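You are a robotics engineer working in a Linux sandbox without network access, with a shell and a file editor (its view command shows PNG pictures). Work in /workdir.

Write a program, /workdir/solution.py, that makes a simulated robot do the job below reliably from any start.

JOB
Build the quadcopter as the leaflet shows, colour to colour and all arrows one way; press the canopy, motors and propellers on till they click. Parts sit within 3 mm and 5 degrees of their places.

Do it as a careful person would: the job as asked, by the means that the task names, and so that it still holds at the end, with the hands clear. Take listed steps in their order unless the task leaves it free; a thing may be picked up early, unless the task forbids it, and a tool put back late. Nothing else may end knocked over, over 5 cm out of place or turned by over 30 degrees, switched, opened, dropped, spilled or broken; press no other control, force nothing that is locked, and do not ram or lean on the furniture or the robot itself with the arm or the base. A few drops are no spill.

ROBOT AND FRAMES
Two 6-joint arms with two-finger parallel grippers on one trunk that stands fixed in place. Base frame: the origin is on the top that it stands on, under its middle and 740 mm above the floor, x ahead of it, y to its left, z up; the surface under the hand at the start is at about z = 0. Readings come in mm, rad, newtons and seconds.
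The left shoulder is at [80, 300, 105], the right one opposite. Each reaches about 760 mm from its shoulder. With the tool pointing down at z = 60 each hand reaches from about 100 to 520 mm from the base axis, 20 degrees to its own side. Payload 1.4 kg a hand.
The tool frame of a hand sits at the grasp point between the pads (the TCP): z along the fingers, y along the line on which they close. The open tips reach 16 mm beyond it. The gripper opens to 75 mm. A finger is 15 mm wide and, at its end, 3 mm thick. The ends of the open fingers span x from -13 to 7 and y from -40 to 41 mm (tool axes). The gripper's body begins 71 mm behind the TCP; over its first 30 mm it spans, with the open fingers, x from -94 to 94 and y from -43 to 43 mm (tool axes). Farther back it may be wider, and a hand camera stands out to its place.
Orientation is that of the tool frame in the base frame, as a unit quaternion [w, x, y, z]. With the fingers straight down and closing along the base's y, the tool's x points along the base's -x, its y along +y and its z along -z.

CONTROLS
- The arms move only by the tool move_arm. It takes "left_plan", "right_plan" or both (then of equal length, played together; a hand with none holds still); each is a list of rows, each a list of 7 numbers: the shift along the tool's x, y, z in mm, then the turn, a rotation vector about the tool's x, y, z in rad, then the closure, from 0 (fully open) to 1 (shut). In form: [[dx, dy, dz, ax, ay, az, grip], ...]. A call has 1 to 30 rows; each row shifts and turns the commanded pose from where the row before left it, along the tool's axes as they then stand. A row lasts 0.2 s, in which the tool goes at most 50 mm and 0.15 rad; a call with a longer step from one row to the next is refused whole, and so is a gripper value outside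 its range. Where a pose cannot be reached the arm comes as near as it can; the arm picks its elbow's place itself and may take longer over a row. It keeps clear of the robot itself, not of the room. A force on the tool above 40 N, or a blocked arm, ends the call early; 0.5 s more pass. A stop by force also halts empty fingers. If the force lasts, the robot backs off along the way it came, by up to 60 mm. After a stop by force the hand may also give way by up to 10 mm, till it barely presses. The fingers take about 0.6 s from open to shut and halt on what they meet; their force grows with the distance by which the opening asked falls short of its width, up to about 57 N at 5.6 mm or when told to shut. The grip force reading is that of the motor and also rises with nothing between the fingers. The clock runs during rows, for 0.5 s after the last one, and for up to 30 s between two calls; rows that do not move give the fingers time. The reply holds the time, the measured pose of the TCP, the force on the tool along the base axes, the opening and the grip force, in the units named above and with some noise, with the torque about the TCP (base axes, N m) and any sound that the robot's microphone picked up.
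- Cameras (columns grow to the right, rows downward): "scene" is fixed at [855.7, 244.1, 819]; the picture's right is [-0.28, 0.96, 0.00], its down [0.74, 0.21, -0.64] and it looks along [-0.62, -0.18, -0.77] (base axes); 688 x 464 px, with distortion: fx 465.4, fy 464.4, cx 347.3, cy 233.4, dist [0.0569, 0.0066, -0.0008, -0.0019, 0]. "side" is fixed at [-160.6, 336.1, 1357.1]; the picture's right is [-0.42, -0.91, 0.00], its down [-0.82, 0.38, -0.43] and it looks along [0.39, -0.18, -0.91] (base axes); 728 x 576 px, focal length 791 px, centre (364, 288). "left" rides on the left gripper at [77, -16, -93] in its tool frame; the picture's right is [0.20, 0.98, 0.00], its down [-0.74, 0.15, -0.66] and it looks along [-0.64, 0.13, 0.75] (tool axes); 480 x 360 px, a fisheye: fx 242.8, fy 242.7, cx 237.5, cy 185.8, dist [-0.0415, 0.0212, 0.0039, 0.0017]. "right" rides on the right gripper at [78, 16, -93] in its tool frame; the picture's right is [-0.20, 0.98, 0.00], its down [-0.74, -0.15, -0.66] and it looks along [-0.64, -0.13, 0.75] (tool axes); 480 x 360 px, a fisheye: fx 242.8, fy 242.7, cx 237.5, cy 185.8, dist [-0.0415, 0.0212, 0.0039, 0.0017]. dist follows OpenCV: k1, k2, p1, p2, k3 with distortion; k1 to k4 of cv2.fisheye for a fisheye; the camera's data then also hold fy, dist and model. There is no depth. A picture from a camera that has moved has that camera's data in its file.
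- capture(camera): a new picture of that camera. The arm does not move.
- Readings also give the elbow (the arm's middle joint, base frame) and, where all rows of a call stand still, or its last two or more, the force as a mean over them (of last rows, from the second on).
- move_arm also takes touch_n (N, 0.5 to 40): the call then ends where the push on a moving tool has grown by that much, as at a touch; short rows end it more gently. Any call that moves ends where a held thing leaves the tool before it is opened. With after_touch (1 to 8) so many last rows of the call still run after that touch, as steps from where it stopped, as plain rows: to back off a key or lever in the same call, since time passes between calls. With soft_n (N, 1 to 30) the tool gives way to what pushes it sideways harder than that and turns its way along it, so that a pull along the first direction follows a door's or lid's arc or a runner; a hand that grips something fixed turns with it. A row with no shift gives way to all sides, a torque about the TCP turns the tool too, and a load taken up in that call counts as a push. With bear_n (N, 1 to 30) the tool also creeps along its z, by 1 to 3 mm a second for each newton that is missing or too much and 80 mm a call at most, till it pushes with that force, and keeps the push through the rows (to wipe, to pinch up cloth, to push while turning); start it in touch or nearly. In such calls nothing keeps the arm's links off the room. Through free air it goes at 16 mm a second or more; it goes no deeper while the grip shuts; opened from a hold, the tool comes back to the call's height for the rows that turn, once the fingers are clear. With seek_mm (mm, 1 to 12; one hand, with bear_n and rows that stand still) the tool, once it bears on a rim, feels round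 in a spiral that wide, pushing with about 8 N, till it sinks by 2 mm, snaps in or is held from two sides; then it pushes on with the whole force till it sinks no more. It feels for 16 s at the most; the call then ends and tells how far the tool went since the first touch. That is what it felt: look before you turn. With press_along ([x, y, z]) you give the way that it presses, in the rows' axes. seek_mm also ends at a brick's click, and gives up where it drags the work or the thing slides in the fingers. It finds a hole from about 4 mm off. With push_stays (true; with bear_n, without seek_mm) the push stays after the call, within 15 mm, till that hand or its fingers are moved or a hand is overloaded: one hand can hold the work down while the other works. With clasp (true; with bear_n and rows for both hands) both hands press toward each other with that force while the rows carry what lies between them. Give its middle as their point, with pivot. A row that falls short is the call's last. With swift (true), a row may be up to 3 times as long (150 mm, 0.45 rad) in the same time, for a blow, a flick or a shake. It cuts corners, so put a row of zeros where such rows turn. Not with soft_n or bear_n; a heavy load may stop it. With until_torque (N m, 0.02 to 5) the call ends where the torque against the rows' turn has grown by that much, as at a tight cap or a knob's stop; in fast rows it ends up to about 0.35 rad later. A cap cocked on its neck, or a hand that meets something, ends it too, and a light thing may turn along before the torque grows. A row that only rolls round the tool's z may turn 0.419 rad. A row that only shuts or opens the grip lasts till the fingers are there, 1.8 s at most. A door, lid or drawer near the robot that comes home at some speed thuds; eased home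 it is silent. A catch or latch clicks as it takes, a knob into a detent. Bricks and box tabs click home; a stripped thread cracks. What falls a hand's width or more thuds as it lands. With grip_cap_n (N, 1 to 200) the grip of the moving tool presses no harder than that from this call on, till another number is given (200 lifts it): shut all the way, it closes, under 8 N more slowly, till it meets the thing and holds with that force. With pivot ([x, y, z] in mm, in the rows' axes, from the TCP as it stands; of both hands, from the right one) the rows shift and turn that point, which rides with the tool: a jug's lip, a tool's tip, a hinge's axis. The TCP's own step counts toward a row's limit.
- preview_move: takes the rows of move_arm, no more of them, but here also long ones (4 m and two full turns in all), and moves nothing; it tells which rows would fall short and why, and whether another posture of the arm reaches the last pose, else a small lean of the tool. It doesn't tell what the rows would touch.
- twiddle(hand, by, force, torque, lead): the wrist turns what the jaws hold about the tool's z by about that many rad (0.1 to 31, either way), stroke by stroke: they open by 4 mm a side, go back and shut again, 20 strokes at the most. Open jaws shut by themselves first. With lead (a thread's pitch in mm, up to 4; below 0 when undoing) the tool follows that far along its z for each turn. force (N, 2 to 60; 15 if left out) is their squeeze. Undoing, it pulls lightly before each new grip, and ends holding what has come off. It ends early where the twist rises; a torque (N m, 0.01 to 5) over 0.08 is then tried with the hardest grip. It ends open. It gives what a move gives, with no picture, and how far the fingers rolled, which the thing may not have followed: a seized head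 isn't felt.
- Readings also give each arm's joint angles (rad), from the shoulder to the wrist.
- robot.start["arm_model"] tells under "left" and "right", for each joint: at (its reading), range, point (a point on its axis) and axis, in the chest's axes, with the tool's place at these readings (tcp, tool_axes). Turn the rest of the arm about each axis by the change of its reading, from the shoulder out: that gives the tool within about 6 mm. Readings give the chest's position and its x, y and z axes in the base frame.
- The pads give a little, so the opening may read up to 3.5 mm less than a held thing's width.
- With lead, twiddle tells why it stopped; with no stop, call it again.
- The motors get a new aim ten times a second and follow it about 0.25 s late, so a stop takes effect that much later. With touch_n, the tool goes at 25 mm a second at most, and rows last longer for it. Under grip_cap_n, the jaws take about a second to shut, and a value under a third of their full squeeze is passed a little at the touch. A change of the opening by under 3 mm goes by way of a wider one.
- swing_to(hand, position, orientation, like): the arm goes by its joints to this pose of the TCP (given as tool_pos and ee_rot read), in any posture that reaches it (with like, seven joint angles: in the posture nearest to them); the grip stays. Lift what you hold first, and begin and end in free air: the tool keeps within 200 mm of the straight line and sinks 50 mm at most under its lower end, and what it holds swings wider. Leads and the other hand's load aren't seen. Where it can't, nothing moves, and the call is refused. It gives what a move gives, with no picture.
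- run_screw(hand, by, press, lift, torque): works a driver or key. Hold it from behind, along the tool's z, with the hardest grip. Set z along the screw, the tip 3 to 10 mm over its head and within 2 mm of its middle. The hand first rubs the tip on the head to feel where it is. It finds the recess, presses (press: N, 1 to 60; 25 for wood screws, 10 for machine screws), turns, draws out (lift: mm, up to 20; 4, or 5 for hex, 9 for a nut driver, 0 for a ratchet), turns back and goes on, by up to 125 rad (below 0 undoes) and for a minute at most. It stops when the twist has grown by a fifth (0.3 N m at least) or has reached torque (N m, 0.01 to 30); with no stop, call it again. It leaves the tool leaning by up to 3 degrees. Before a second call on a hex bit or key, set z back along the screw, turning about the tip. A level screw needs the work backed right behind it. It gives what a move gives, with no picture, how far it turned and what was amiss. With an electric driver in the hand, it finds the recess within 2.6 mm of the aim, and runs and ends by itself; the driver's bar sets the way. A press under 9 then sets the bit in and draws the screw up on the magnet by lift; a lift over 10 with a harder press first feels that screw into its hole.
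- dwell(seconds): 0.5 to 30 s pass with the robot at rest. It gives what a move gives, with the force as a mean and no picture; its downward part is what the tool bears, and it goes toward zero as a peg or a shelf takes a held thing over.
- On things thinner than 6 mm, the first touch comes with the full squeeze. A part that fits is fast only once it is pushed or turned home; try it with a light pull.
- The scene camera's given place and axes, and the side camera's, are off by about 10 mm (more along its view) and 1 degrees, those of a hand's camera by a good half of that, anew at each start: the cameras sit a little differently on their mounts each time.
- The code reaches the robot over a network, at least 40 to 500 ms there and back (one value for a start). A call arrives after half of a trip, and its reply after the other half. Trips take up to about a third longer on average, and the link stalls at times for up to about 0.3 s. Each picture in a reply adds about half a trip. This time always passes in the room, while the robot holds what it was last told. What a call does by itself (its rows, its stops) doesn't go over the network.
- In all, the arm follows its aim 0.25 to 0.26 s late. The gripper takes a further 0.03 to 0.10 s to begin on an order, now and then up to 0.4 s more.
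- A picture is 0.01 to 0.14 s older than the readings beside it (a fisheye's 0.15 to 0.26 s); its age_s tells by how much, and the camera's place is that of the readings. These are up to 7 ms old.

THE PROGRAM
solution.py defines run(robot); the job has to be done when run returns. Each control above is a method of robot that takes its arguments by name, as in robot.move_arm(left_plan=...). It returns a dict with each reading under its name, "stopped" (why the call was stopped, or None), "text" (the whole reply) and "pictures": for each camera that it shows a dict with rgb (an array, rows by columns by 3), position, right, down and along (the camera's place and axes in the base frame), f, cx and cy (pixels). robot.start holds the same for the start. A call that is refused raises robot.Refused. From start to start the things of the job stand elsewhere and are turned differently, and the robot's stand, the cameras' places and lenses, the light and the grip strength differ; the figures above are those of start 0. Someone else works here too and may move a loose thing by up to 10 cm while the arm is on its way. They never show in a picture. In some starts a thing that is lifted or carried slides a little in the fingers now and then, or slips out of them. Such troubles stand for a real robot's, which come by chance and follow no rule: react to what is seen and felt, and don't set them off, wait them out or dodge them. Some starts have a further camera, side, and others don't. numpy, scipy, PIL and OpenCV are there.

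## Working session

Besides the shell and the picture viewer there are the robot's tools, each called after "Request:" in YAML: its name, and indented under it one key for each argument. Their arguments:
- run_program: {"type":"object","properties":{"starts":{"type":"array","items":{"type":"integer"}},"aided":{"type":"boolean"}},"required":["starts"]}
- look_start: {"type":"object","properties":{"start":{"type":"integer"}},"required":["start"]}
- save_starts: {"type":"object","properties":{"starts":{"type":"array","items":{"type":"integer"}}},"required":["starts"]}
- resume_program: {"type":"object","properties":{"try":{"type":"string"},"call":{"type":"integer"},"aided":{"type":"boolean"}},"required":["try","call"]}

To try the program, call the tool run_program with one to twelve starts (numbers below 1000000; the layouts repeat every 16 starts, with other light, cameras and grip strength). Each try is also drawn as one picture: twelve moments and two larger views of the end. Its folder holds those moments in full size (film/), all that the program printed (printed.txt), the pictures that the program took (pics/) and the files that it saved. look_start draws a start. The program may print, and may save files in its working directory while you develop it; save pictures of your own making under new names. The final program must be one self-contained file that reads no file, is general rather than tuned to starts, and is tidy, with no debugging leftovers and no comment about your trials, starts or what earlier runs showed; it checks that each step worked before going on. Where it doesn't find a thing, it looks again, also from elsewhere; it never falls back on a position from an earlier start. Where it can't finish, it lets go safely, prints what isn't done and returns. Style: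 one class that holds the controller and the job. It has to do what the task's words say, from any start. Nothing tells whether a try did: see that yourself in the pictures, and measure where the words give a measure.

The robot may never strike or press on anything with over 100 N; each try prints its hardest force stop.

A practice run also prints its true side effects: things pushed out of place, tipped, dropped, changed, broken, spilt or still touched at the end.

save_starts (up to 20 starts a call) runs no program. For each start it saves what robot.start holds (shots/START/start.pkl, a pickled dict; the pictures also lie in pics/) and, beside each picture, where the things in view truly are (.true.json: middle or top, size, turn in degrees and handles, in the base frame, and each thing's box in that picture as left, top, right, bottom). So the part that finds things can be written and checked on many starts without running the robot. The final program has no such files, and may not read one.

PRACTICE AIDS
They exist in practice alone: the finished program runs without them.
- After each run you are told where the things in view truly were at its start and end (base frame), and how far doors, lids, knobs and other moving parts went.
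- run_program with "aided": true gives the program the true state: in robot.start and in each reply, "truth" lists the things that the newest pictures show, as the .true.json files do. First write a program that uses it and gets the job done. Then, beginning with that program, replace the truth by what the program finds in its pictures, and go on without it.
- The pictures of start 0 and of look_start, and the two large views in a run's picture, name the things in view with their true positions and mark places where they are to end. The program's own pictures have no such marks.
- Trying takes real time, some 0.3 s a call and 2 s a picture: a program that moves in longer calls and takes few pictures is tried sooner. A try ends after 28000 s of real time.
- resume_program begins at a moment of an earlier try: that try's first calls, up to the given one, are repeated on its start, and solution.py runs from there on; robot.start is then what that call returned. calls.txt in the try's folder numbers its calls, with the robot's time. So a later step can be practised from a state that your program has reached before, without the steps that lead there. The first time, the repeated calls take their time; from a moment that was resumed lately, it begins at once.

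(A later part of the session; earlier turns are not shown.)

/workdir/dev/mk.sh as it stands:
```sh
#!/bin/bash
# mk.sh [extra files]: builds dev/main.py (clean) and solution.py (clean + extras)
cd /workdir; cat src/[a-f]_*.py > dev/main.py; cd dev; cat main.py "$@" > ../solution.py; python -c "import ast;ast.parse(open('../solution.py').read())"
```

```bash
cd /workdir; cat src/e_job.py
```

```text
# ---------------------------------------------------------------------------- the job

ANY_TURN = np.radians(np.arange(0, 360, 15))
NO_TURN, HALF_TURNS, QUARTER_TURNS = ANY_TURN[:1], ANY_TURN[::12], ANY_TURN[::6]
FORCES = (2, 3.5, 5, 7, 10)  # of a press, in newtons
# For each kind of part:
#   level, span  height and least and greatest length of the patch of colour that gives it away
#   facings      turns that it may have against the length of that patch
#   rock         how far it may be tilted where it stands
#   radius       of a round part, which may also lie on its side
#   grips, at    turns of the hand round it, and the place of the finger tips on it
#   width        between the fingers
#   alike        turns that leave it as good as before
#   entry, seat  its height over the frame's feet where it first meets its place, and when home
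#   forces       with which it is pressed while still in the hand
#   presses      for a part that has yet to click: heights of the finger tips on it, each with the width
#                held (0: shut fingers on its top); a propeller's second one is on the motor under it
KINDS = {
    "frame": dict(rock=.002),
    "battery": dict(level=15, span=(20, 50), facings=QUARTER_TURNS[:2], rock=.01, radius=0,
                    grips=HALF_TURNS + np.pi / 2, at=(0, 0, 9), width=28, alike=HALF_TURNS,
                    entry=22, seat=16, forces=FORCES[:1], presses=[]),
    "board": dict(level=6, span=(45, 95), facings=QUARTER_TURNS, rock=.12, radius=0,
                  grips=QUARTER_TURNS, at=(0, 8, 4.5), width=21, alike=NO_TURN,
                  entry=42, seat=36, forces=FORCES[:1], presses=[]),
    "canopy": dict(level=45, span=(20, 48), facings=ANY_TURN[::2], rock=.01, radius=0,
                   grips=HALF_TURNS + np.pi / 2, at=(0, 0, 20), width=55, alike=NO_TURN,
                   entry=40, seat=16, forces=FORCES, presses=[(45, 0)]),
    "motor": dict(level=16, span=(7, 38), facings=NO_TURN, rock=.01, radius=8.3,
                  grips=ANY_TURN, at=(0, 0, 15.3), width=16.5, alike=ANY_TURN,
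                  entry=24, seat=16, forces=FORCES, presses=[(15.3, 16.5)]),
    "propeller": dict(level=11, span=(22, 95), facings=NO_TURN, rock=.06, radius=6.3,
                      grips=HALF_TURNS, at=(0, 0, 5), width=12.5, alike=ANY_TURN,
                      entry=46, seat=38, forces=(), presses=[(16.3, 0), (-7, 16.5)]),
}
LEANS = np.radians([-30, -20, -10, 0, 10, 20, 30])  # of the hand about the line on which it closes
CANTS = np.radians([0, -12, 12, -24, 24])  # across that line: the part turns along as the fingers close
TWISTS = np.radians(np.arange(-45, 46, 15))  # round a propeller's hub: the fingers turn its blades into line
SAFE_HEIGHT = 78  # of the lowest point of hand and load on the way
# Stations of a hand: the arm's turn toward the middle, reach, height, outward lean and outward roll (degrees).
# The arms don't swing outward, where other people's things stand; a rolled hand looks that way instead.
FIRST_VIEWS = [(-6, 300, 150, 15, 25), (22, 300, 150, 15, 0), (58, 300, 150, 15, 0), (85, 170, 140, 0, 0),
               (50, 170, 140, 0, -45), (60, 170, 140, 0, 45), (30, 300, 140, 0, 80), (15, 170, 140, 0, 45),
               (0, 220, 140, 0, 100)]
FURTHER_VIEWS = [(turn, *station, roll) for roll in (0, 80, -80) for station, turns in (
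    ((320, 170, 32), (-4, 20, 44)), ((260, 150, 8), (66, 36, 4)), ((160, 140, 0), (0, 35, 70))) for turn in turns]
PARK = (-10, 190, 130, 0, 0)
CELL = 5
TABLE = np.moveaxis(np.mgrid[90:460:CELL, -400:401:CELL, :1][..., 0], 0, -1)  # where a part may be put down
DETOUR = 20  # the cost of putting a part down to take it anew


def make_thing(kind, paint, solids, place=(0, 0)):
    """A part or the frame; while an arm is its holder, local is its pose in the tool frame.

    Eyes are the places from which it has been seen, and merit is its best score from there.
    """
    return Record(name=f"{paint} {kind}" if any(place) else kind, kind=kind, paint=paint, shape=make_shape(solids),
                  place=place, pose=None, lost=True, eyes=[], merit=0, handled=False, holder=None, local=None,
                  doubt=None, **KINDS[kind])


def certain(thing):
    """A second view tells a thing on the table from its drawing on the leaflet."""
    return not thing.lost and norm(np.ptp(thing.eyes, axis=0)) > 50


def grasp(tips, turn, lean):
    return yawed(turn, tips) @ pose(turn=(0, -lean, 0)) @ DOWN @ pose((0, 0, -16))


def standing_grasps(part, turns):
    """Tool poses on a standing part, by turn round it and by lean."""
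    return np.array([[raised(grasp(part.at, turn, lean), 6 * abs(np.sin(lean))) for lean in LEANS] for turn in turns])


def fallen_grasps(part):
    """Tool poses on a fallen part, and the width held; one on its side has its y up."""
    y_up = pose(turn=(-np.pi / 2, 0, 0))
    if part.kind == "motor":
        return y_up @ [grasp((0, -10, -3), side * np.pi / 2, side * lean) for side in SIDES for lean in (0, .6)], 16.5
    if tilt_of(part.pose) > 2.4:
        return FLIP @ [grasp((0, 0, 12.7), turn, 0) for turn in HALF_TURNS], part.width
    blades = [pose((side * BLADE, 0, 11), (side * blade_pitch(part.place), 0, 0)) @ y_up for side in SIDES]
    return np.array([blade @ grasp((0, 0, -3), turn, lean) for blade in blades for turn in HALF_TURNS for lean in LEANS]), 2


class QuadcopterBuilder:
    """Finds the parts, and mounts them one by one in the leaflet's order."""

    def __init__(self, robot):
        self.robot = robot
        self.arms = [make_arm(name, robot.start) for name in ("left", "right")]
        self.frame = make_thing("frame", "dark", frame_solids())
        self.parts = [make_thing("battery", "purple", battery_solids()), make_thing("board", "green", board_solids()),
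                      make_thing("canopy", "yellow", canopy_solids())]
        for kind, solids in (("motor", motor_solids), ("propeller", propeller_solids)):
            self.parts += [make_thing(kind, colour, solids(colour), cup) for colour, cup in CUPS.items()]
        sizes = [ERRORS] * len(self.arms) + [6] * len(self.things)
        for owner, end, size in zip(self.arms + self.things, np.cumsum(sizes), sizes):
            owner.slots = np.arange(end - size, end)
        self.doubt = spread(*ERROR_SIGMA, *ERROR_SIGMA, *[0] * 6 * len(self.things))
        self.topmost = {}  # for each place on the frame, the last part mounted there
        self.bare = np.zeros(TABLE.shape[:2], bool)
        self.unseen_views = [(arm, self.station(arm, *view)) for arm in self.arms for view in FIRST_VIEWS]
        self.further_views = [Record(arm=arm, tool=self.station(arm, *view), sought=[])
                              for arm in self.arms for view in FURTHER_VIEWS]
        self.working, self.heard, self.failed = self.arms[0], "", []
        self.read(robot.start)
        for arm in self.arms:
            self.aim_at_rest(arm)
            self.find_camera(arm, robot.start["pictures"][arm.name])

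    # ------------------------------------------------------------------------ estimates

    @property
    def things(self):
        """The frame with all that is mounted on it, and the parts that are still to go."""
        return [self.frame] + self.parts

    def tool(self, arm, change=0):
        return true_tool(arm, arm.angles, arm.aim - arm.bias - arm.angles, change)[0]

    def where(self, thing):
        return self.tool(thing.holder) @ thing.local if thing.holder else thing.pose

    def seat(self, part, turn=0):
        return self.frame.pose @ yawed(turn, (*part.place, part.seat))

    def mounting(self, part):
        """A placed part's pose on the frame; one that clicks goes exactly into its seat."""
        local = part.local if self.topmost.get(part.place) is part else inv(self.frame.pose) @ part.pose
        turn = np.arctan2(local[1, 0], local[0, 0]) if part.radius else 0
        return yawed(turn, (*part.place, part.seat)) if part.presses else local

    def clicked(self):
        """Whether the present part has snapped in, and all that has popped loose meanwhile has done so again."""
        return self.heard.count("snap") > self.heard.count("pop")

    def others(self, skipped):
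        return [(thing.shape, self.where(thing)) for thing in self.things
                if thing.pose is not None and thing is not skipped]

    def forget(self, slots, keep, fresh):
        self.doubt[slots] *= keep
        self.doubt[:, slots] *= keep
        self.doubt[np.ix_(slots, slots)] += fresh

    def read(self, reply):
        """Takes in a reply's readings; the tool's place is given more finely than the angles."""
        self.heard += reply.get("heard") or ""
        for arm in self.arms:
            angles = np.array(reply[arm.name + "_joint angles"])[JOINTS]
            tool, axes, points = linkage(arm, angles)
            levers = np.cross(axes, tool[:3, 3] - points)
            angles += (reply[arm.name + "_tool_pos"] - tool[:3, 3]) @ np.linalg.pinv(levers)
            keep = np.exp(-norm(angles - arm.angles) / .5)
            arm.errors[-6:] *= keep
            self.forget(arm.slots[-6:], keep, (1 - keep ** 2) * spread(*ERROR_SIGMA[-6:]))
            arm.angles, arm.opening = angles, reply[arm.name + "_gripper_width"]

    def expectation(self, view, thing, where, fresh=None):
        """How a thing's pose, as this view shows it, hangs on the filter's state, and its doubt."""
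        slope = np.zeros((6, len(self.doubt)))
        lever = where[:3, 3] - self.tool(view.arm)[:3, 3]
        slope[:, view.arm.slots] = -np.c_[view.slope[:, :3] + np.cross(view.slope[:, 3:], lever), view.slope[:, 3:]].T
        slope[:, thing.slots] = np.eye(6) * (fresh is None)
        doubt = slope @ self.doubt @ slope.T + spread(.25, .25, .4, .004, .004, .004)
        return slope, doubt if fresh is None else doubt + fresh

    def fuse(self, view, thing, found):
        slope, doubt = self.expectation(view, thing, thing.pose)
        gain = self.doubt @ slope.T @ inv(doubt)
        change = gain @ gap(found.pose, thing.pose)
        self.doubt -= .99 * gain @ (doubt - found.doubt) @ gain.T
        self.doubt = (self.doubt + self.doubt.T) / 2
        for arm in self.arms:
            arm.errors += change[arm.slots]
        for other in self.things:
            if other.pose is not None:
                other.pose = nudged(other.pose, change[other.slots])
        view.camera = self.tool(view.arm) @ view.arm.camera
        view.seen.add(thing.name)
        thing.eyes.append(view.camera[:3, 3])
        thing.lost, thing.merit = False, max(thing.merit, found.score)

    # ------------------------------------------------------------------------ looking

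    def find_camera(self, arm, picture):
        """Finds the camera's true place on the hand, and its colour cast, from its picture of the open fingers."""
        given = from_axes([picture[axis] for axis in ("right", "down", "along")], picture["position"])
        view = make_view(picture, inv(linkage(arm, arm.angles)[0]) @ given, 1)
        fingers = finger_shape(round(arm.opening))
        found = fit(view, fingers, pose(), spread(8, 8, 8, .012, .012, .012), search=30,
                    reaches=(12, 8, 5, 3, 2), depths=range(-20, 21, 5), step=4)
        if found.score > arm.camera_score:
            arm.camera, arm.camera_score = inv(found.pose) @ view.camera, found.score
            grey = np.median(view.rgb[silhouette(view, fingers, found.pose, 0) & view.clear], 0) + 6
            arm.balance = np.clip(FINGER_TINT * grey[1] / grey, .8, 1.25)

    def take_view(self, arm):
        picture = self.robot.capture(camera=arm.name)["pictures"][arm.name]
        if arm.camera_score < .6 and arm.opening > 72:
            self.find_camera(arm, picture)
        tool = self.tool(arm)
        view = make_view(picture, tool @ arm.camera, arm.balance)
        view.arm, view.seen, view.patches = arm, set(), {}
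        view.clear &= ~silhouette(view, finger_shape(round(arm.opening)), tool)
        view.slope = gap(np.array([self.tool(arm, change) for change in 1e-5 * np.eye(ERRORS)]), tool) * 1e5
        return view

    def look(self, arm):
        """Takes a picture and brings all that it shows up to date; returns the names of the things seen."""
        view = self.take_view(arm)
        if arm.load:
            self.track_load(view, arm.load)
        loose = [thing for thing in self.things if not thing.holder]
        for thing in loose:
            if thing.kind == "propeller" and thing.handled and thing.merit < .8:
                self.detect(view, thing)  # a poor fit may mean that it lies another way up
            if thing.pose is not None and thing.name not in view.seen:
                self.track(view, thing)
        for thing in loose:
            if not (thing.name in view.seen or certain(thing) and thing.merit > .8):
                self.detect(view, thing)
        if not arm.load:
            self.map_table(view)
        return view.seen

    def track(self, view, thing):
        """Looks for a thing where it is thought to be, and checks which way round or up it is."""
        distance = norm(thing.pose[:3, 3] - view.camera[:3, 3])
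        corners = project(view, apply(thing.pose, thing.shape.corners))
        if distance > (260 if thing.lost else 400) or view.clear[cells(view, corners)].mean() < .15:
            return
        doubt = self.expectation(view, thing, thing.pose)[1]
        search = int(np.clip(3 * view.focal[0] / distance * np.sqrt(doubt.diagonal()[:3].max()), 4, 30))
        on_side = abs(thing.pose[2, 2]) < .5
        priors = [thing.pose]
        if thing.kind in ("board", "canopy"):
            priors.append(thing.pose @ yawed(np.pi))
        elif thing.kind == "propeller" and distance < 220 and thing.pose[2, 3] < 25:
            priors.append(thing.pose @ FLIP @ yawed(np.pi * on_side))
        fits = [fit(view, thing.shape, prior, doubt, self.others(thing), search, (min(search, 8), 3, 2))
                for prior in priors]
        found = fits[0]
        if fits[-1].score > max(found.score + .03, .6) and found.shown > .6:
            thing.pose, found = priors[-1], fits[-1]
            self.forget(thing.slots, 1, spread(3, 3, 3, .05, .05, .05))
        score, shown = (.35 if on_side else .5, .3) if certain(thing) else (.5, .6)
        if found.score > score and (found.shown > shown or found.size > 60):
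            self.fuse(view, thing, found)
        elif found.shown > .6 and (distance < 260 or not certain(thing)):
            thing.lost = True

    def track_load(self, view, part):
        """Finds how a part sits between the fingers; it may have been knocked askew, or have slid toward the tips."""
        in_hand = Record(**{**vars(view), "camera": view.arm.camera})
        fingers = [(finger_shape(round(view.arm.opening)), pose())]
        stayed, askew, slid = (fit(in_hand, part.shape, part.local, part.doubt + doubt, fingers, *search)
                               for doubt, *search in ((0, 4), (spread(3, .3, 3, .02, .15, .02), 20, (8, 5, 3, 2)),
                                                      (spread(0, 0, 6, 0, .02, 0), 12)))
        far_enough = ramp((slid.pose - part.local)[2, 3], 1.5, 3)
        found = (stayed, askew, slid)[np.argmax([stayed.score + .08, askew.score, slid.score + .12 * far_enough])]
        if found.score > .35:
            part.local, part.doubt = found.pose, found.doubt + spread(.1, .1, .1, .004, .004, .004)
            view.seen.add(part.name)

    def map_table(self, view):
        """Notes which cells of the table show no edge."""
        light = np.log(cv2.GaussianBlur(view.rgb, (0, 0), 1) + 20)
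        smooth = cv2.morphologyEx(light, cv2.MORPH_GRADIENT, np.ones((5, 5))).max(2) < .2
        at = cells(view, project(view, TABLE))
        clear = cv2.erode(view.clear.astype(np.uint8), np.ones((7, 7))) > 0
        shown = clear[at] & (norm(TABLE - view.camera[:3, 3], axis=2) < 1.5 * view.camera[2, 3])
        self.bare[shown] = smooth[at][shown]

    def spots(self, view, paint, level, span):
        """Middle and direction of each unexplained patch of a paint that has this length at this height."""
        key = paint, len(view.seen)
        if key not in view.patches:
            free = view.clear.copy()
            for thing in self.things:
                if (thing.name in view.seen or certain(thing)) and not (thing is self.frame and self.parts[0].handled):
                    free &= ~silhouette(view, thing.shape, self.where(thing))
            view.patches[key] = patches(view, paint, free)
        for pixels in view.patches[key]:
            middle, size, angle = cv2.minAreaRect(on_level(view, pixels, level)[:, :2].astype(np.float32))
            within_reach = min(norm(middle - arm.points[0, :2]) for arm in self.arms) < 620
            if span[0] < max(size) < span[1] and within_reach and norm([*middle, level] - view.camera[:3, 3]) < 420:
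                yield np.array(middle), np.radians(angle + 90 * (size[1] > size[0]))

    def frame_guesses(self, view):
        """Poses of the frame that would explain two patches of colour as two of its corners."""
        levels = dict.fromkeys(CUPS.values(), 22) | {place: top.seat + top.level for place, top in self.topmost.items()}
        corners = [(complex(*cup), complex(*middle)) for colour, cup in CUPS.items()
                   for middle, _ in self.spots(view, colour, levels[cup], (14, 2 * levels[cup]))]
        for (one, one_at), (two, two_at) in combinations(corners, 2):
            if one != two and .85 < abs((two_at - one_at) / (two - one)) < 1.15:
                turn = (two_at - one_at) / (two - one)
                middle = one_at - turn * one
                yield yawed(np.angle(turn), (middle.real, middle.imag, 0)), .2, self.frame.rock, 0

    def part_guesses(self, view, part):
        """Poses of a part that would explain a patch, each with its doubts in height and tilt and a handicap."""
        for middle, angle in self.spots(view, part.paint, part.level + 2, part.span):
            for turn in part.facings:
                yield yawed(angle + turn, (*middle, 2)), 2.5 + 20 * part.rock, part.rock + .08 * part.handled, 0
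        missing, falls = part.lost and not self.unseen_views, []
        if part.kind == "motor" and missing:
            falls = [(turn, 90, .05, .04 if part.handled else .12) for turn in ANY_TURN[::3]]
        elif part.kind == "propeller":
            falls = [(turn, 90, .05, .04) for turn in HALF_TURNS]
            if missing or part.handled:
                falls += [(0, 180, .05, .02), *product(HALF_TURNS, (45, 135), [.2], [.1])]
        for middle, angle in self.spots(view, part.paint, part.radius + 2, part.span):
            for turn, roll, rock, handicap in falls:
                rolled = pose((0, 0, part.radius), (np.radians(roll), 0, 0)) @ pose((0, 0, -part.level))
                yield yawed(angle + turn, (*middle, 2)) @ rolled, 2.5, rock, handicap
        if part.handled:
            for middle, angle in self.spots(view, part.paint, part.level + part.seat, part.span):
                if norm(middle - self.frame.pose[:2, 3]) < 100:
                    for turn in part.facings:
                        yield yawed(angle + turn, (*middle, part.seat + 3)), 8, .15, .04

    def detect(self, view, thing):
        """Looks for a thing all over a picture."""
        best, needed, others = None, .55 if thing.lost else thing.merit + .1 * certain(thing), self.others(thing)
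        guesses = self.frame_guesses(view) if thing is self.frame else self.part_guesses(view, thing)
        for guess, height, rock, handicap in guesses:
            fresh = spread(20, 20, height, rock, rock, .3)
            doubt = self.expectation(view, thing, guess, fresh)[1]
            found = fit(view, thing.shape, guess, doubt, others, 10, (8, 5, 3, 2))
            if found.score - handicap > needed and found.shown > .6:
                best, needed = (guess, fresh, found), found.score - handicap
        if best:
            (thing.pose, fresh, found), thing.eyes, thing.merit = best, [], 0
            self.forget(thing.slots, 0, fresh)
            self.fuse(view, thing, found)
```

```bash
cd /workdir; sed -n 1,270p src/f_move.py
```

```text
    # ------------------------------------------------------------------------ moving

    def aim_at_rest(self, arm):
        arm.aim, arm.command = arm.angles.copy(), linkage(arm, arm.angles)[0]

    def renew_command(self, arm):
        """Rows give only steps, so the commanded pose drifts; a swing on the spot sets it anew."""
        angles = np.clip(arm.aim, arm.low + .02, arm.high - .02)
        tool = linkage(arm, angles)[0]
        place, turn = tool[:3, 3].round(1), Rotation.from_matrix(tool[:3, :3]).as_quat().round(4)
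        with suppress(self.robot.Refused):
            self.read(self.robot.swing_to(hand=arm.name, position=place.tolist(), orientation=np.roll(turn, 1).tolist(),
                                          like=np.insert(angles, 2, 0).tolist()))
            arm.aim, arm.command = angles, pose(place, Rotation.from_quat(turn).as_rotvec())

    def send(self, arm, aims, rest=1, **options):
        """Plays joint aims as rows, rounded so that the commanded pose stays known, then rests for some rows."""
        aims, rows = np.clip(aims, arm.low + .004, arm.high - .004), []
        for tool in linkage(arm, aims)[0]:
            shift, turn = gap(inv(arm.command) @ tool, pose()).reshape(2, 3)
            arm.command = arm.command @ pose(shift.round(1), turn.round(4))
            rows.append([*shift.round(1).tolist(), *turn.round(4).tolist(), arm.grip])
        rows += [[0] * 6 + [arm.grip]] * rest
        arm.aim = aims[-1]
        for first in range(0, len(rows), 30):
            reply = self.robot.move_arm(**{arm.name + "_plan": rows[first:first + 30]}, **options)
            self.read(reply)
            if reply["stopped"] or "short by" in reply["text"]:
                self.aim_at_rest(arm)
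                raise RuntimeError(reply["stopped"] or f"the {arm.name} arm fell short")

    def follow(self, arm, corners, stride=40, rest=1):
        """Goes through these joint angles, aiming ahead by as much as friction holds each joint back."""
        aims, angles = [], arm.angles
        for corner in corners:
            way = np.sign(corner - angles) * (np.abs(corner - angles) > .002)
            aims = aims or [angles + arm.bias + arm.trail * way]
            goal = corner + arm.bias + arm.trail * way
            aims += list(in_steps(arm, aims[-1], goal, stride))
            angles = corner
        self.send(arm, [*in_steps(arm, arm.aim, aims[0], 40), *aims[1:]], rest)
        return way

    def learn_friction(self, arm, way):
        surprise = np.clip(arm.aim - arm.angles - arm.bias - arm.trail * way, -.008, .008) * np.abs(way)
        arm.bias += .1 * surprise
        arm.trail = np.clip(arm.trail + .1 * surprise * way, .3 * TRAIL, 2 * TRAIL)

    def move(self, arm, goal, stride=12, rest=1):
        """Takes the tool straight to a pose nearby."""
        start = self.tool(arm)
        step = gap(goal, start)
        line = np.array([nudged(start, share * step) for share in np.linspace(0, 1, int(norm(step[:3]) / 24) + 2)[1:]])
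        return self.follow(arm, joint_angles(arm, line, np.tile(arm.angles, (len(line), 1)), .015)[0], stride, rest)

    def settle(self, arm, goal, within):
        """Corrects till the tool is near enough to a pose; returns how far off it is."""
        for _ in range(4):
            self.learn_friction(arm, self.move(arm, goal, 8))
            miss = norm(gap(goal, self.tool(arm))[:3])
            if miss < within:
                break
            within *= 1.25
        return miss

    def aloft(self, arm, angles):
        """Angles at which hand and load have risen straight up to the safe height."""
        tool, points = true_tool(arm, angles)[0], hand_points(75, arm.side)
        if arm.load:
            points = np.vstack([points, apply(arm.load.local, arm.load.shape.corners)])
        return joint_angles(arm, raised(tool, max(SAFE_HEIGHT - apply(tool, points)[:, 2].min(), 0)), angles)[0]

    def drawn_in(self, arm, angles):
        """Angles at which the hand has drawn back from the leaflet ahead, the mast and the other arm."""
        inward = -arm.side * arm.axes[0, 2]
        angles = np.r_[inward * min(inward * angles[0], 1), angles[1:]]
        tool = true_tool(arm, angles)[0]
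        out = (tool @ [0, 0, -110, 1])[:2] - arm.points[0, :2]
        tool[:2, 3] += unit(out) * np.clip(norm(out), 200, 230) - out
        return joint_angles(arm, tool, angles)[0]

    def route(self, arm, goal):
        """Joint angles that lead up and over everything to a pose, or to the safe height above it."""
        start, end = self.aloft(arm, arm.angles), self.aloft(arm, joint_angles(arm, goal)[0])
        corners = [start, end]
        if abs(end[0] - start[0]) > .2 or abs(end[5] - start[5]) > .5:
            across = np.linspace(self.drawn_in(arm, start), self.drawn_in(arm, end), 3)
            corners[1:1] = [self.aloft(arm, angles) for angles in across]
        return [a for a, b in zip(corners, corners[1:]) if norm(a - b) > .02 < norm(a - arm.angles)] + [end]

    def travel(self, arm, goal):
        arm.goal = goal
        self.learn_friction(arm, self.follow(arm, self.route(arm, goal), 25 if arm.load else 40, rest=2))
        self.renew_command(arm)

    def rise(self, arm):
        self.move(arm, true_tool(arm, self.aloft(arm, arm.angles))[0])

    def station(self, arm, turn, reach, height, lean, roll):
        turn, lean, roll = np.radians([-arm.side * turn, lean, -arm.side * roll])
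        return yawed(turn, (*arm.points[0, :2], height)) @ pose((reach, 0, 0), (0, -lean, 0)) @ DOWN @ yawed(roll)

    def park(self, arm):
        if norm(gap(self.station(arm, *PARK), self.tool(arm))[:3]) > 40:
            self.working = arm
            self.travel(arm, self.station(arm, *PARK))

    def take_turn(self, arm):
        """One arm works at a time, with the other one out of its way."""
        for other in self.arms:
            if other is not arm:
                self.park(other)
        self.working = arm

    def set_fingers(self, arm, opening, squeeze=200):
        arm.grip = closure(opening)
        self.send(arm, [arm.aim], 3, grip_cap_n=squeeze)

    def line_up(self, arm, part, goal):
        """Trims the wrist till a swing of the shoulder alone takes the part to goal; returns that swing.

        A dying wiggle frees the wrist's joints from their friction, so that they come to rest on their aims.
        """
        joints, terms = ([1, 3, 4], [0, 1, 2]) if part.radius else ([1, 3, 4, 5], [0, 1, 2, 5])
        wrist = np.arange(6) >= 3
        wiggle = np.outer(np.linspace(3.5, 0, 14) * (-1) ** np.arange(14), TRAIL * wrist)
        for count in range(8):
            tool, jacobian = true_tool(arm, arm.angles)
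            held = self.where(part)
            jacobian[:3] += np.cross(jacobian[3:].T, held[:3, 3] - tool[:3, 3]).T
            step = np.zeros(6)
            step[joints] = solve(jacobian[np.ix_(terms, joints)], gap(goal, held)[terms])
            miss = np.hypot(norm(jacobian[:2] @ (step * wrist)), 40 * step[5])
            if miss > 12:
                raise RuntimeError(f"the {part.name} can't be brought over its place")
            if count and miss < .5 + .06 * count or count == 7:
                return step[1]
            self.send(arm, arm.angles + arm.bias + step * wrist + wiggle, 2)
            arm.bias += .2 * np.clip(arm.aim - arm.angles - arm.bias, -.006, .006)

    def lower(self, arm, depth):
        """Lowers the hand slowly by depth, or till it stands on something; returns what is left to go."""
        level = self.tool(arm)[2, 3] - depth
        for _ in range(8):
            step = depth if depth < 11 else 8
            self.move(arm, raised(self.tool(arm), -step), 1)
            before, depth = depth, self.tool(arm)[2, 3] - level
            if depth < 3 or before - depth < step / 3:
                break
        return depth

    def press(self, arm, forces):
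        """Pushes straight down with a slack wrist, harder and harder till there is a sound, and eases off."""
        heard = self.heard
        for force in forces:
            if self.clicked() or self.heard != heard:
                break
            push = -force * true_tool(arm, arm.angles)[1][2] / STIFFNESS
            push[1:3] += arm.trail[1:3] * np.sign(push[1:3])
            self.send(arm, in_steps(arm, arm.aim, arm.angles + arm.bias + push, 1.5), 2)
        self.send(arm, in_steps(arm, arm.aim, arm.angles + arm.bias, 8))

    # ------------------------------------------------------------------------ planning

    def room(self, arm, angles, tools, part, wider):
        """How much room the hand has at each of these poses, up to 8 mm; below 0 it touches something."""
        hand = hand_points(part.width + 12 + wider, arm.side)
        points = apply(tools, hand)
        x, y, z = np.moveaxis(points, -1, 0)
        shoulder, elbow = linkage(arm, angles)[2][:, None, 1:3].transpose(2, 0, 1, 3)
        along = np.maximum(((points - shoulder) * unit(elbow - shoulder)).sum(2, keepdims=True), 0)
        rooms = [z - np.where(hand[:, 2] < -50, 16, -3),  # table and trays
                 np.hypot(x, y) - np.where(z < 90, 62, 38),  # the mast between the arms
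                 (norm(points - shoulder - along * unit(elbow - shoulder), axis=2) - 42) / 4]  # its own upper arm
        rooms += [distance_to(shape, apply(inv(where), points), 8) for shape, where in self.others(part)]
        return np.min(rooms, (0, 2))

    def cost(self, arm, tools, part, slack=.2, wider=0):
        """How awkward each of these tool poses is; infinite where it is out of reach or touches something."""
        angles, short = joint_angles(arm, np.array([tools, raised(tools, 25)]), margin=.04)
        cost = np.where(short.max(0) < slack, 4 * short.max(0) + 3 * (np.pi - tilt_of(tools)) ** 2, np.inf)
        cost += .1 * angles[0, ..., 5] ** 2 + ramp(angles[1, ..., 2], .6, .2)
        cost += ramp(np.minimum(angles - arm.low, arm.high - angles).min((0, -1)), .15, .04)
        for failed in self.failed:
            cost += 2 * (norm(gap(tools, failed) * [1, 1, 1, 80, 80, 80], axis=-1) < 25)
        for outward in ([1, 0, -.3], [0, arm.side, 0]):  # toward the sloping leaflet, and the next workplace
            outmost = (apply(tools, hand_points(75, arm.side)) @ outward).max(-1)
            cost += np.maximum(outmost - np.maximum(tools[..., :3, 3] @ outward + 50, 420), 0) / 25
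        usable = np.isfinite(cost)
        room = self.room(arm, angles[0][usable], tools[usable], part, wider)
        cost[usable] += np.where(room > -1, 2 * ramp(room, 7, -1) ** 2, np.inf)
        return cost

    def holds(self, arm, part):
        """The tool's poses on a standing part, and what each costs at the seat or for the detour that it needs."""
        cost = self.cost(arm, self.seat(part) @ standing_grasps(part, ANY_TURN if part.radius else part.grips), part)
        if len(part.alike) > 1:
            cost = np.tile(cost.min(0), len(part.grips))
        return standing_grasps(part, part.grips).reshape(-1, 4, 4), np.minimum(cost.ravel(), DETOUR)

    def is_clear(self, arm, tool, margin):
        """Whether the robot gets to a pose without meeting itself, with a margin to all sides on its way down."""
        corners = [arm.aim, *self.route(arm, tool)]
        over = np.vstack([arm.aim, *[in_steps(arm, *leg, 40) for leg in zip(corners, corners[1:])]])
        heights = np.linspace((true_tool(arm, corners[-1])[0] - tool)[2, 3], -3, 4)
        down = linkage(arm, joint_angles(arm, np.array([raised(tool, height) for height in heights]))[0])[0]
        path = linkage(arm, over[np.linspace(0, len(over) - 1, 15).astype(int)])[0]
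        for side, order in zip(QUARTER_TURNS, SIDES * 2):
            path = np.vstack([path, pose(margin * yawed(side)[:3, 0]) @ down[::order]])
        rows = [[*row, arm.grip] for row in gap(inv(path[:-1]) @ path[1:], pose()).tolist()]
        return "would meet" not in self.robot.preview_move(**{arm.name + "_plan": rows})["text"]

    def choose(self, options):
        """The cheapest clear one of (cost, opening of an empty hand, arm, tool pose, ...), from its arm on."""
        options = [(cost + extra, margin, *more) for cost, *more in options if cost < np.inf
                   for extra, margin in ((0, 10), (6, 3))]
        for _, margin, opening, arm, tool, *more in sorted(options, key=lambda option: option[0])[:250]:
            self.take_turn(arm)
            if not arm.load and arm.grip != closure(opening):
                self.set_fingers(arm, opening)
            if self.is_clear(arm, tool, margin):
                return arm, tool, *more
        return None

    def plan(self, part):
        """The easiest arm for a part, the tool's pose on it before and after closing, and the width held."""
        options = []
        for arm in self.arms:
            if part.radius and tilt_of(part.pose) > 1:
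                holds, width = fallen_grasps(part)
                onward, twists = DETOUR * holds[:, 2, 2], NO_TURN
            else:
                holds, onward = self.holds(arm, part)
                width, twists = part.width, TWISTS if part.kind == "propeller" else NO_TURN
            for twist, cant in product(twists, CANTS[:1] if len(holds) > 100 else CANTS):
                wider = round(45 * np.sin(twist) ** 2)
                skewed = part.pose @ yawed(twist) @ holds @ pose((0, 0, 16), (cant, 0, 0)) @ pose((0, 0, -16))
                tools = raised(skewed, max((width + wider + 18) / 2 * abs(np.sin(cant)) - part.at[2] + 4, 0))
                risk = DETOUR * abs(cant) / CANTS[2] + 12 * twist ** 2
                costs = self.cost(arm, tools, part, 8, wider) + onward + risk
                opening = width + wider + (9 if self.failed else 14)
                options += [(cost, opening, arm, tool, hold) for cost, tool, hold in zip(costs, tools, holds)]
        choice = self.choose(options)
        if not choice:
            part.lost = True
            raise RuntimeError("no hand can take it where it lies")
        arm, tool, hold = choice
        return arm, inv(part.pose) @ tool, hold, width

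    def bare_spots(self, part):
        """A few places on the table with room for a part, the nearer the middle the better."""
        room = CELL * cv2.distanceTransform(np.pad(self.bare, 1).astype(np.uint8), cv2.DIST_L2, 5)[1:-1, 1:-1]
        for shape, where in self.others(part):
            room = np.minimum(room, norm(TABLE - where[:3, 3], axis=2) - norm(shape.corners[:, :2], axis=1).max())
        merit = np.minimum(room, norm(part.shape.corners, axis=1).max() + 15) - .04 * norm(TABLE - [240, 0, 0], axis=2)
        for _ in range(3):
            spot = TABLE.reshape(-1, 3)[merit.argmax()]
            merit[norm(TABLE - spot, axis=2) < 60] -= 12
            yield spot

    # ------------------------------------------------------------------------ the steps

    def look_from(self, arm, goal):
        if not self.choose([(0, 75, arm, goal)]):
            return set()
        self.travel(arm, goal)
        return self.look(arm)

    def find(self, thing):
```

```bash
cd /workdir; sed -n 271,530p src/f_move.py; cat dev/dbg.py
```

```text
        """Looks round till a thing's place is certain, first near its last place and from where it hasn't yet."""
        def effort(view):
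            away = 0 if thing.pose is None else norm((view.tool @ [0, 0, 140, 1] - thing.pose[:, 3])[:2])
            return away + 100 * view.sought.count(thing.name)

        views = list(self.further_views)
        while views and not certain(thing):
            view, *views = sorted(views, key=effort)
            view.sought.append(thing.name)
            self.look_from(view.arm, view.tool)
        return certain(thing)

    def confirm(self, arm, thing):
        """Looks, and makes sure that a thing is still where it was."""
        before = thing.pose
        thing.lost = thing.name not in self.look(arm)
        if thing.lost or norm(gap(thing.pose, before) * [1, 1, 1, 40, 40, 40]) > 25:
            raise RuntimeError(f"the {thing.name} is not where it was last seen")

    def close_on(self, arm, part, approach, width):
        """Shuts the fingers on a part. They narrow where they land on a tray's rim, and go higher where they pinch it."""
        part.handled = True
        for height in (0, 5.5, 8):
            goal = raised(part.pose @ approach, height)
            if self.settle(arm, goal, 1.4) > 3:
                self.move(arm, raised(self.tool(arm), 1))
                self.set_fingers(arm, width + 3)
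                if self.settle(arm, goal, 2) > 7:
                    raise RuntimeError(f"the fingers did not get down to the {part.name}")
            self.forget(part.slots, 1, spread(2, 2, .5, .02, .02, .05))
            self.set_fingers(arm, 0)
            if arm.opening < width + .7:
                break
            self.set_fingers(arm, arm.opening + 6)
        if not width - 4.5 < arm.opening < width + .7:
            raise RuntimeError(f"the fingers missed the {part.name}")

    def pick(self, part):
        arm, approach, hold, width = self.plan(part)
        self.travel(arm, part.pose @ approach)
        self.confirm(arm, part)
        above = apply(part.pose, part.shape.corners)[:, 2].max() - (part.pose @ approach @ [0, 0, 16, 1])[2] + 10
        self.settle(arm, raised(part.pose @ approach, above), 3)
        self.confirm(arm, part)
        self.close_on(arm, part, approach, width)
        tips = hold @ pose((0, 0, 16))
        slip = gap(inv(self.tool(arm)) @ part.pose @ tips, pose((0, 0, 16))) * [1, 0, 1, 0, 1, 0]
        part.local, part.doubt = nudged(pose((0, 0, 16)), slip) @ inv(tips), spread(1.5, .4, .7, .03, .03, .1)
        part.holder, arm.load, arm.held_width = arm, part, arm.opening
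        self.rise(arm)
        if part.name not in self.look(arm) and width < 6:
            self.let_go(arm)
            raise RuntimeError(f"the {part.name} is not in the hand")

    def draw_off(self, arm):
        self.move(arm, self.tool(arm) @ pose((0, 0, -25)), 6)
        self.rise(arm)

    def let_go(self, arm):
        part = arm.load
        part.pose, part.holder, arm.load = self.where(part), None, None
        self.forget(part.slots, 0, spread(2, 2, 2.5, .04, .04, .05))
        self.set_fingers(arm, arm.opening + 12)
        self.draw_off(arm)

    def put_down(self, arm, part):
        """Stands a part on bare table, turned so that a new grasp serves better.

        Where the hand can't lean far enough, the part is left tipped and falls onto its foot, or else its side.
        """
        rests = np.array([yawed(turn, spot) for spot in self.bare_spots(part) for turn in ANY_TURN[::2]])
        onward = np.full(len(rests), 2.0 * DETOUR)
        for other in self.arms:
            holds, at_seat = self.holds(other, part)
            onward = np.minimum(onward, (self.cost(other, rests[:, None] @ holds[:28], part) + at_seat[:28]).min(1))
        options = []
        axis = unit(np.array([1e-6 - part.local[2, 1], part.local[2, 0] * (part.kind != "propeller"), 0]))
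        for tilt in np.radians([0, 10, 20, 28, 90, 120, 125, 180]):
            tipped = pose(turn=tilt * axis)
            tools = rests @ raised(tipped, -apply(tipped, part.shape.corners)[:, 2].min()) @ inv(part.local)
            costs = self.cost(arm, tools, part) + onward + 12 * tilt
            options += [(cost, 0, arm, tool, rest) for cost, tool, rest in zip(costs, tools, rests)]
        choice = self.choose(options)
        if not choice:
            raise RuntimeError("there is no room to put it down")
        _, goal, rest = choice
        self.travel(arm, goal)
        self.settle(arm, raised(goal, 9), 3)
        self.lower(arm, self.tool(arm)[2, 3] - goal[2, 3] + 1.5)
        self.press(arm, [])
        self.let_go(arm)
        part.pose = rest
        self.forget(part.slots, 1, spread(4, 4, 1, 0, 0, .05))
        part.lost, part.merit = True, 0
        self.look(arm)

    def enter(self, arm, part, turn, attempt):
        """Lines a held part up over its place and lowers it in; later attempts feel round the place."""
        mouth = pose((0, 0, part.entry - part.seat))
        self.settle(arm, raised(self.seat(part, turn) @ mouth, 5) @ inv(part.local), 2.5)
        if part.kind == "propeller":
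            self.set_fingers(arm, 0, 8 + 2 * attempt)  # a firm grip would prise the motor out of its cup
        self.confirm(arm, self.frame)
        goal = self.seat(part, turn) @ mouth
        if attempt > 1:
            goal[:2, 3] += 1.3 * np.cos(2.4 * attempt), 1.3 * np.sin(2.4 * attempt)
        hover = raised(goal, 5) @ inv(part.local)
        if norm(gap(hover, self.tool(arm))[:5] * [1, 1, 1.5, 120, 120]) > 4.5:
            self.settle(arm, hover, 2.5)
        swing = self.line_up(arm, part, goal) - 3.5 / true_tool(arm, arm.angles)[1][2, 1]
        self.forget(self.frame.slots, 1, spread(1.5, 1.5, 0, 0, 0, .015))
        self.follow(arm, [arm.angles + swing * np.eye(6)[1]], 1.2)
        proud = 2.3 * (part.kind == "propeller")
        if self.clicked():
            return True
        height = proud + self.lower(arm, self.where(part)[2, 3] - self.seat(part)[2, 3] - proud)
        return height < min(part.entry - part.seat, 8) - 2.4

    def press_home(self, part, height, width):
        """Presses on a part that is in its place: with shut fingers on its top, or with a grip of this width."""
        holds = np.array([grasp((0, 0, height), turn, lean) for turn in (part.grips if width else ANY_TURN)
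                          for lean in LEANS])
        tools = self.frame.pose @ self.mounting(part) @ holds
        opening = width + 12 if width else 0
        choice = self.choose([(cost + .3 * (arm is not self.working), opening, arm, tool, hold) for arm in self.arms
                              for cost, tool, hold in zip(self.cost(arm, tools, part), tools, holds)])
        if not choice:
            return
        arm, tool, hold = choice
        self.travel(arm, tool)
        self.confirm(arm, self.frame)
        self.settle(arm, raised(self.frame.pose @ self.mounting(part) @ hold, 28 if width else 8), 2)
        self.confirm(arm, self.frame)
        self.settle(arm, raised(self.frame.pose @ self.mounting(part) @ hold, 0 if width else 4), 1.5)
        if width:
            self.set_fingers(arm, 0)
        else:
            self.lower(arm, (self.tool(arm) - self.frame.pose @ self.mounting(part) @ hold)[2, 3])
        self.press(arm, FORCES)
        self.forget(self.frame.slots, 1, spread(1, 1, 0, 0, 0, .01))
        if width:
            self.set_fingers(arm, opening)
        self.draw_off(arm)

    def insert(self, arm, part):
        """Brings a held part into its place; False if that can't be done with this hold on it."""
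        tools = np.array([self.seat(part, turn) @ inv(part.local) for turn in part.alike])
        costs = self.cost(arm, tools, part, slack=1.5)
        from_above = tilt_of(part.local) > 2.4
        choice = from_above and self.choose([(cost, 0, arm, *more) for cost, *more in zip(costs, tools, part.alike)])
        if not choice:
            return False
        _, tool, turn = choice
        self.travel(arm, tool)
        self.confirm(arm, self.frame)
        for attempt in range(7):
            if self.enter(arm, part, turn, attempt):
                return True
            part.doubt = part.doubt + spread(1, .2, 1, .01, .03, .01)
            self.move(arm, raised(self.tool(arm), part.entry + 5 - self.where(part)[2, 3]), 4)
        self.failed.append(tool)
        return False

    def inspect(self, arm, part):
        """Looks at a placed part; at one that won't click also from another side, which tells its height."""
        seen = self.look(arm)
        if not part.presses:
            tools = self.frame.pose @ [grasp((0, 0, SAFE_HEIGHT), turn, 0) for turn in ANY_TURN]
            costs = self.cost(arm, tools, part, slack=8) + 3 * tools[:, :3, 0] @ self.tool(arm)[:3, 0]
            seen |= self.look_from(arm, tools[costs.argmin()])
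        part.lost = part.name not in seen

    def sits_right(self, part):
        """Whether a part is seen in its place; one that is still to be pressed stands a little proud and loose."""
        misses = gap(np.array([self.seat(part, turn) for turn in part.alike]), part.pose) / (2 if part.presses else 1)
        return norm(misses[0, :2]) < 2.8 and abs(misses[0, 2]) < 2.8 and norm(misses[:, 3:], axis=1).min() < .085

    def carry(self, part):
        """Takes a part to its place, or else to where it can be taken better."""
        if not part.holder:
            self.pick(part)
        arm = part.holder
        if self.insert(arm, part):
            self.press(arm, part.forces)
            self.let_go(arm)
            self.inspect(arm, part)
        else:
            self.put_down(arm, part)

    def secure(self, part):
        """Presses a placed part till it clicks; after a pop also the parts round it, till the loose one is fast."""
        suspects = sorted((self.topmost | {part.place: part}).values(),
                          key=lambda other: norm(np.subtract(other.place, part.place)))
        for suspect, press in [(suspect, press) for suspect in suspects for press in suspect.presses]:
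            self.press_home(suspect, *press)
            if self.clicked() or "pop" not in self.heard:
                break
        return self.clicked()

    def recover(self):
        """After trouble: notes a part that has slipped away, frees the hand, and looks."""
        arm, part = self.working, self.working.load
        if part and arm.opening < arm.held_width - 3:
            part.pose, part.holder, part.lost, arm.load = self.where(part), None, True, None
            part.pose[2, 3], part.eyes, part.merit = 0, [], 0
            self.forget(part.slots, 0, spread(10, 10, 3, .05, .05, .2))
        elif arm.goal is not None:
            self.failed.append(arm.goal)
        with suppress(RuntimeError, self.robot.Refused):
            if not arm.load and arm.grip == 1:
                self.set_fingers(arm, arm.opening + 12)
            self.rise(arm)
        self.renew_command(arm)
        self.look(arm)

    def mount(self, part):
        self.heard, self.failed = "", []
        for _ in range(12):
            try:
                while self.unseen_views:
                    self.look_from(*self.unseen_views.pop(0))
                if self.clicked() and part.holder:
                    self.let_go(part.holder)
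                if self.clicked():
                    return True
                if not (self.find(self.frame) and self.find(part)):
                    return False
                if not part.holder and self.sits_right(part) and (
                        not part.presses or self.secure(part) or self.secure(part)):
                    return True
                self.carry(part)
            except (RuntimeError, self.robot.Refused) as trouble:
                print(f"{part.name}: {trouble}")
                self.recover()
        return False

    def join(self, part):
        """From here on a mounted part counts as a piece of the frame, and local is its pose on that."""
        part.local, self.topmost[part.place] = self.mounting(part), part
        solids = [(apply(part.local, np.array(corners)), paint) for corners, paint in part.shape.solids]
        self.frame.shape = make_shape(self.frame.shape.solids + solids)

    def build(self):
        while self.parts and self.mount(self.parts[0]):
            self.join(self.parts.pop(0))
        for arm in self.arms * 2:
            try:
                if arm.load:
                    self.put_down(arm, arm.load)
                self.park(arm)
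            except (RuntimeError, self.robot.Refused) as trouble:
                print(trouble)
                self.recover()
        print("Not mounted: " + ", ".join(part.name for part in self.parts) if self.parts else "The quadcopter is built.")


def run(robot):
    QuadcopterBuilder(robot).build()


# ======== practice-only logging ========
import sys, pickle, traceback, time
np.set_printoptions(precision=1, suppress=True, linewidth=250)
_D = np.array([1, 1, 1, 57.3, 57.3, 57.3]); _f = open('dbg.txt', 'w'); _S = Record(n=0, pics=0, log=[], fits=[], truth={}, view=None)
def L(*a): print(*a, file=_f, flush=True)
class _Robot:
    def __init__(s, r): s.r = r; s.start = r.start; s.Refused = r.Refused
    def __getattr__(s, k):
        def call(**kw):
            _S.n += 1; r = getattr(s.r, k)(**kw); _S.last = r; _S.log.append((k, kw, r))
            if k == 'capture': _S.truth = {t['name']: t for t in r.get('truth') or []}
            if k == 'preview_move' and ('would' in r['text'] and 'meet' in r['text']): L(_S.n, 'preview', r['text'][:200].replace('\n', ' '))
            return r
        return call
_fit = fit
def fit(view, shape, *a, **k):
    f = _fit(view, shape, *a, **k); _S.fits.append((shape, f)); return f
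def _stack(): return '>'.join(f.name for f in traceback.extract_stack() if hasattr(QuadcopterBuilder, f.name) and f.name not in ('send', 'follow', 'build', 'look', 'mount', 'carry') and f.lineno < _L0)
_L0 = sys._getframe().f_lineno
class _B(QuadcopterBuilder):
    def find_camera(s, arm, p):
        super().find_camera(arm, p); L('camera', arm.name, round(_S.fits[-1][1].score, 2), arm.camera[:3, 3])
    def send(s, arm, aims, *a, **k):
        try: return super().send(arm, aims, *a, **k)
        finally:
            r = _S.last; h = arm.name; x = ''
            if arm.load and s.frame.pose is not None:
                g = inv(s.seat(arm.load)) @ s.where(arm.load)
                if norm(g[:2, 3]) < 30: x = f'rel {g[:3, 3]} tilt {tilt_of(g) * 57.3:.1f} yaw {np.arctan2(g[1, 0], g[0, 0]) * 57.3:.1f}'
            extra = [l for l in r['text'].split('\n') if not l.startswith(('time_s', 'left_', 'right_', 'chest', 'left joints', 'right joints'))]
            if h + '_force' in r: L(_S.n, h[0], _stack(), s.tool(arm)[:3, 3], 'w', arm.opening, 'F', np.round(r[h + '_force']).astype(int), x, *extra)
    def take_view(s, arm):
        _S.view = super().take_view(arm); _S.log[-1][1].update(pull=arm.aim - arm.bias - arm.angles, cam=_S.view.camera); return _S.view
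    def look(s, arm, *a, **k):
        _S.fits.clear(); t0 = time.process_time(); seen = super().look(arm, *a, **k); t0 = time.process_time() - t0; v = _S.view
        im = cv2.resize(v.rgb[:300, :, ::-1].astype(np.uint8), None, fx=2, fy=2, interpolation=cv2.INTER_CUBIC); out = []
        for t in s.things:
            sc = [f for sh, f in _S.fits if sh is t.shape]
            if sc: f = max(sc, key=lambda f: f.score); out.append(f"{t.name[0] if any(t.place) else ''}{t.kind[:2]}{'' if t.name in v.seen else '?'}{int(f.score * 100)}{'L' * t.lost}")
            if t.pose is None or not sc: continue
            for p in outline(v, t.shape, s.where(t), s.others(t), step=4).pixels: cv2.circle(im, (int(p[0] * 16 + 4), int(p[1] * 16 + 4)), 5, (255, 255, 0) if t.name in v.seen else (255, 0, 255), -1, cv2.LINE_AA, 3)
        cv2.imwrite(f'o{_S.n:04d}.jpg', im); L(_S.n, arm.name[0], _stack(), 'LOOK', *out, f'({t0:.1f}s)')
        if arm.load: L('    local', arm.load.local[:3, 3], gap(arm.load.local, s.nominal)[3:] * 57.3, 'sd', np.sqrt(arm.load.doubt.diagonal()) * _D)
        p = s.parts[0] if s.parts else None; T = _S.truth
        if p and 'quadcopter frame' in T and p.handled:
            for n, t in T.items():
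                if n.endswith(p.name):
                    F = T['quadcopter frame']; G = inv(yawed(np.radians(F['yaw']), (*F['centre'][:2], 0))); d = apply(G, np.array([t['centre']]))[0][:2] - p.place
                    if norm(d) < 30: L('    TRUE', d, t['foot_top_z'], 'tilt', t.get('tilt'), 'yaw', t['yaw'] - F['yaw'], 'frame', F['centre'], F['yaw'])
        return seen
    def plan(s, part):
        t0 = time.process_time(); r = super().plan(part); arm, approach, hold, width = r; s.nominal = inv(hold)
        L('== PICK', part.name, arm.name, part.pose[:3, 3], 'tilt', round(tilt_of(part.pose) * 57.3, 1), 'lean', round(180 - tilt_of(hold) * 57.3), round(180 - tilt_of(approach) * 57.3), 'q', joint_angles(arm, part.pose @ approach)[0], f'({time.process_time() - t0:.1f}s)')
        return r
    def sits_right(s, part):
        r = super().sits_right(part); g = inv(s.seat(part)) @ part.pose
        if norm(g[:2, 3]) < 30: L('== SITS', part.name, r, g[:3, 3], f'tilt {tilt_of(g) * 57.3:.1f} yaw {np.arctan2(g[1, 0], g[0, 0]) * 57.3:.1f}')
        return r
    def join(s, part):
        if part.presses: s.sits_right(part)
        if s.heard not in ('', 'snap'): print('heard', part.name, s.heard)
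        super().join(part)
    def enter(s, arm, part, turn, attempt):
        if attempt: print('attempt', attempt, part.name)
        return super().enter(arm, part, turn, attempt)
    def put_down(s, arm, part):
        print('put down', part.name); cv2.imwrite(f'bare{_S.n:04d}.png', 255 * s.bare.astype(np.uint8)); return super().put_down(arm, part)
_print = print
def print(*a, **k):
    if 'file' not in k: _print('!!', *a, file=_f, flush=True); a = (_S.n, *[str(x)[:130] for x in a])
    _print(*a, **k)
def run(robot):
    try: _B(_Robot(robot)).build()
    finally: pickle.dump((robot.start, _S.log), open('log.pkl', 'wb'))
```

```bash
cd /workdir/dev; ./mk.sh dbg.py e10.py; cp main.py main035.py; tail -20 ../solution.py
```

```text
_print = print
def print(*a, **k):
    if 'file' not in k: _print('!!', *a, file=_f, flush=True); a = (_S.n, *[str(x)[:130] for x in a])
    _print(*a, **k)
def run(robot):
    try: _B(_Robot(robot)).build()
    finally: pickle.dump((robot.start, _S.log), open('log.pkl', 'wb'))


class _B3(_B):
    """practice: lets each part fall once, to try the recovery"""
    def pick(s, part):
        super().pick(part)
        arm = part.holder; s.done = getattr(s, 'done', set())
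        if part.name not in s.done and tilt_of(part.local) > 2.4:
            s.done.add(part.name); rng = np.random.default_rng(_S.n)
            s.travel(arm, s.station(arm, rng.uniform(5, 20), rng.uniform(200, 260), 100, rng.uniform(0, 25), rng.uniform(-90, 90)))
            arm.load = None; s.set_fingers(arm, arm.opening + 6); s.set_fingers(arm, 0); arm.load = part
            raise RuntimeError('LET FALL')
_B = _B3
```

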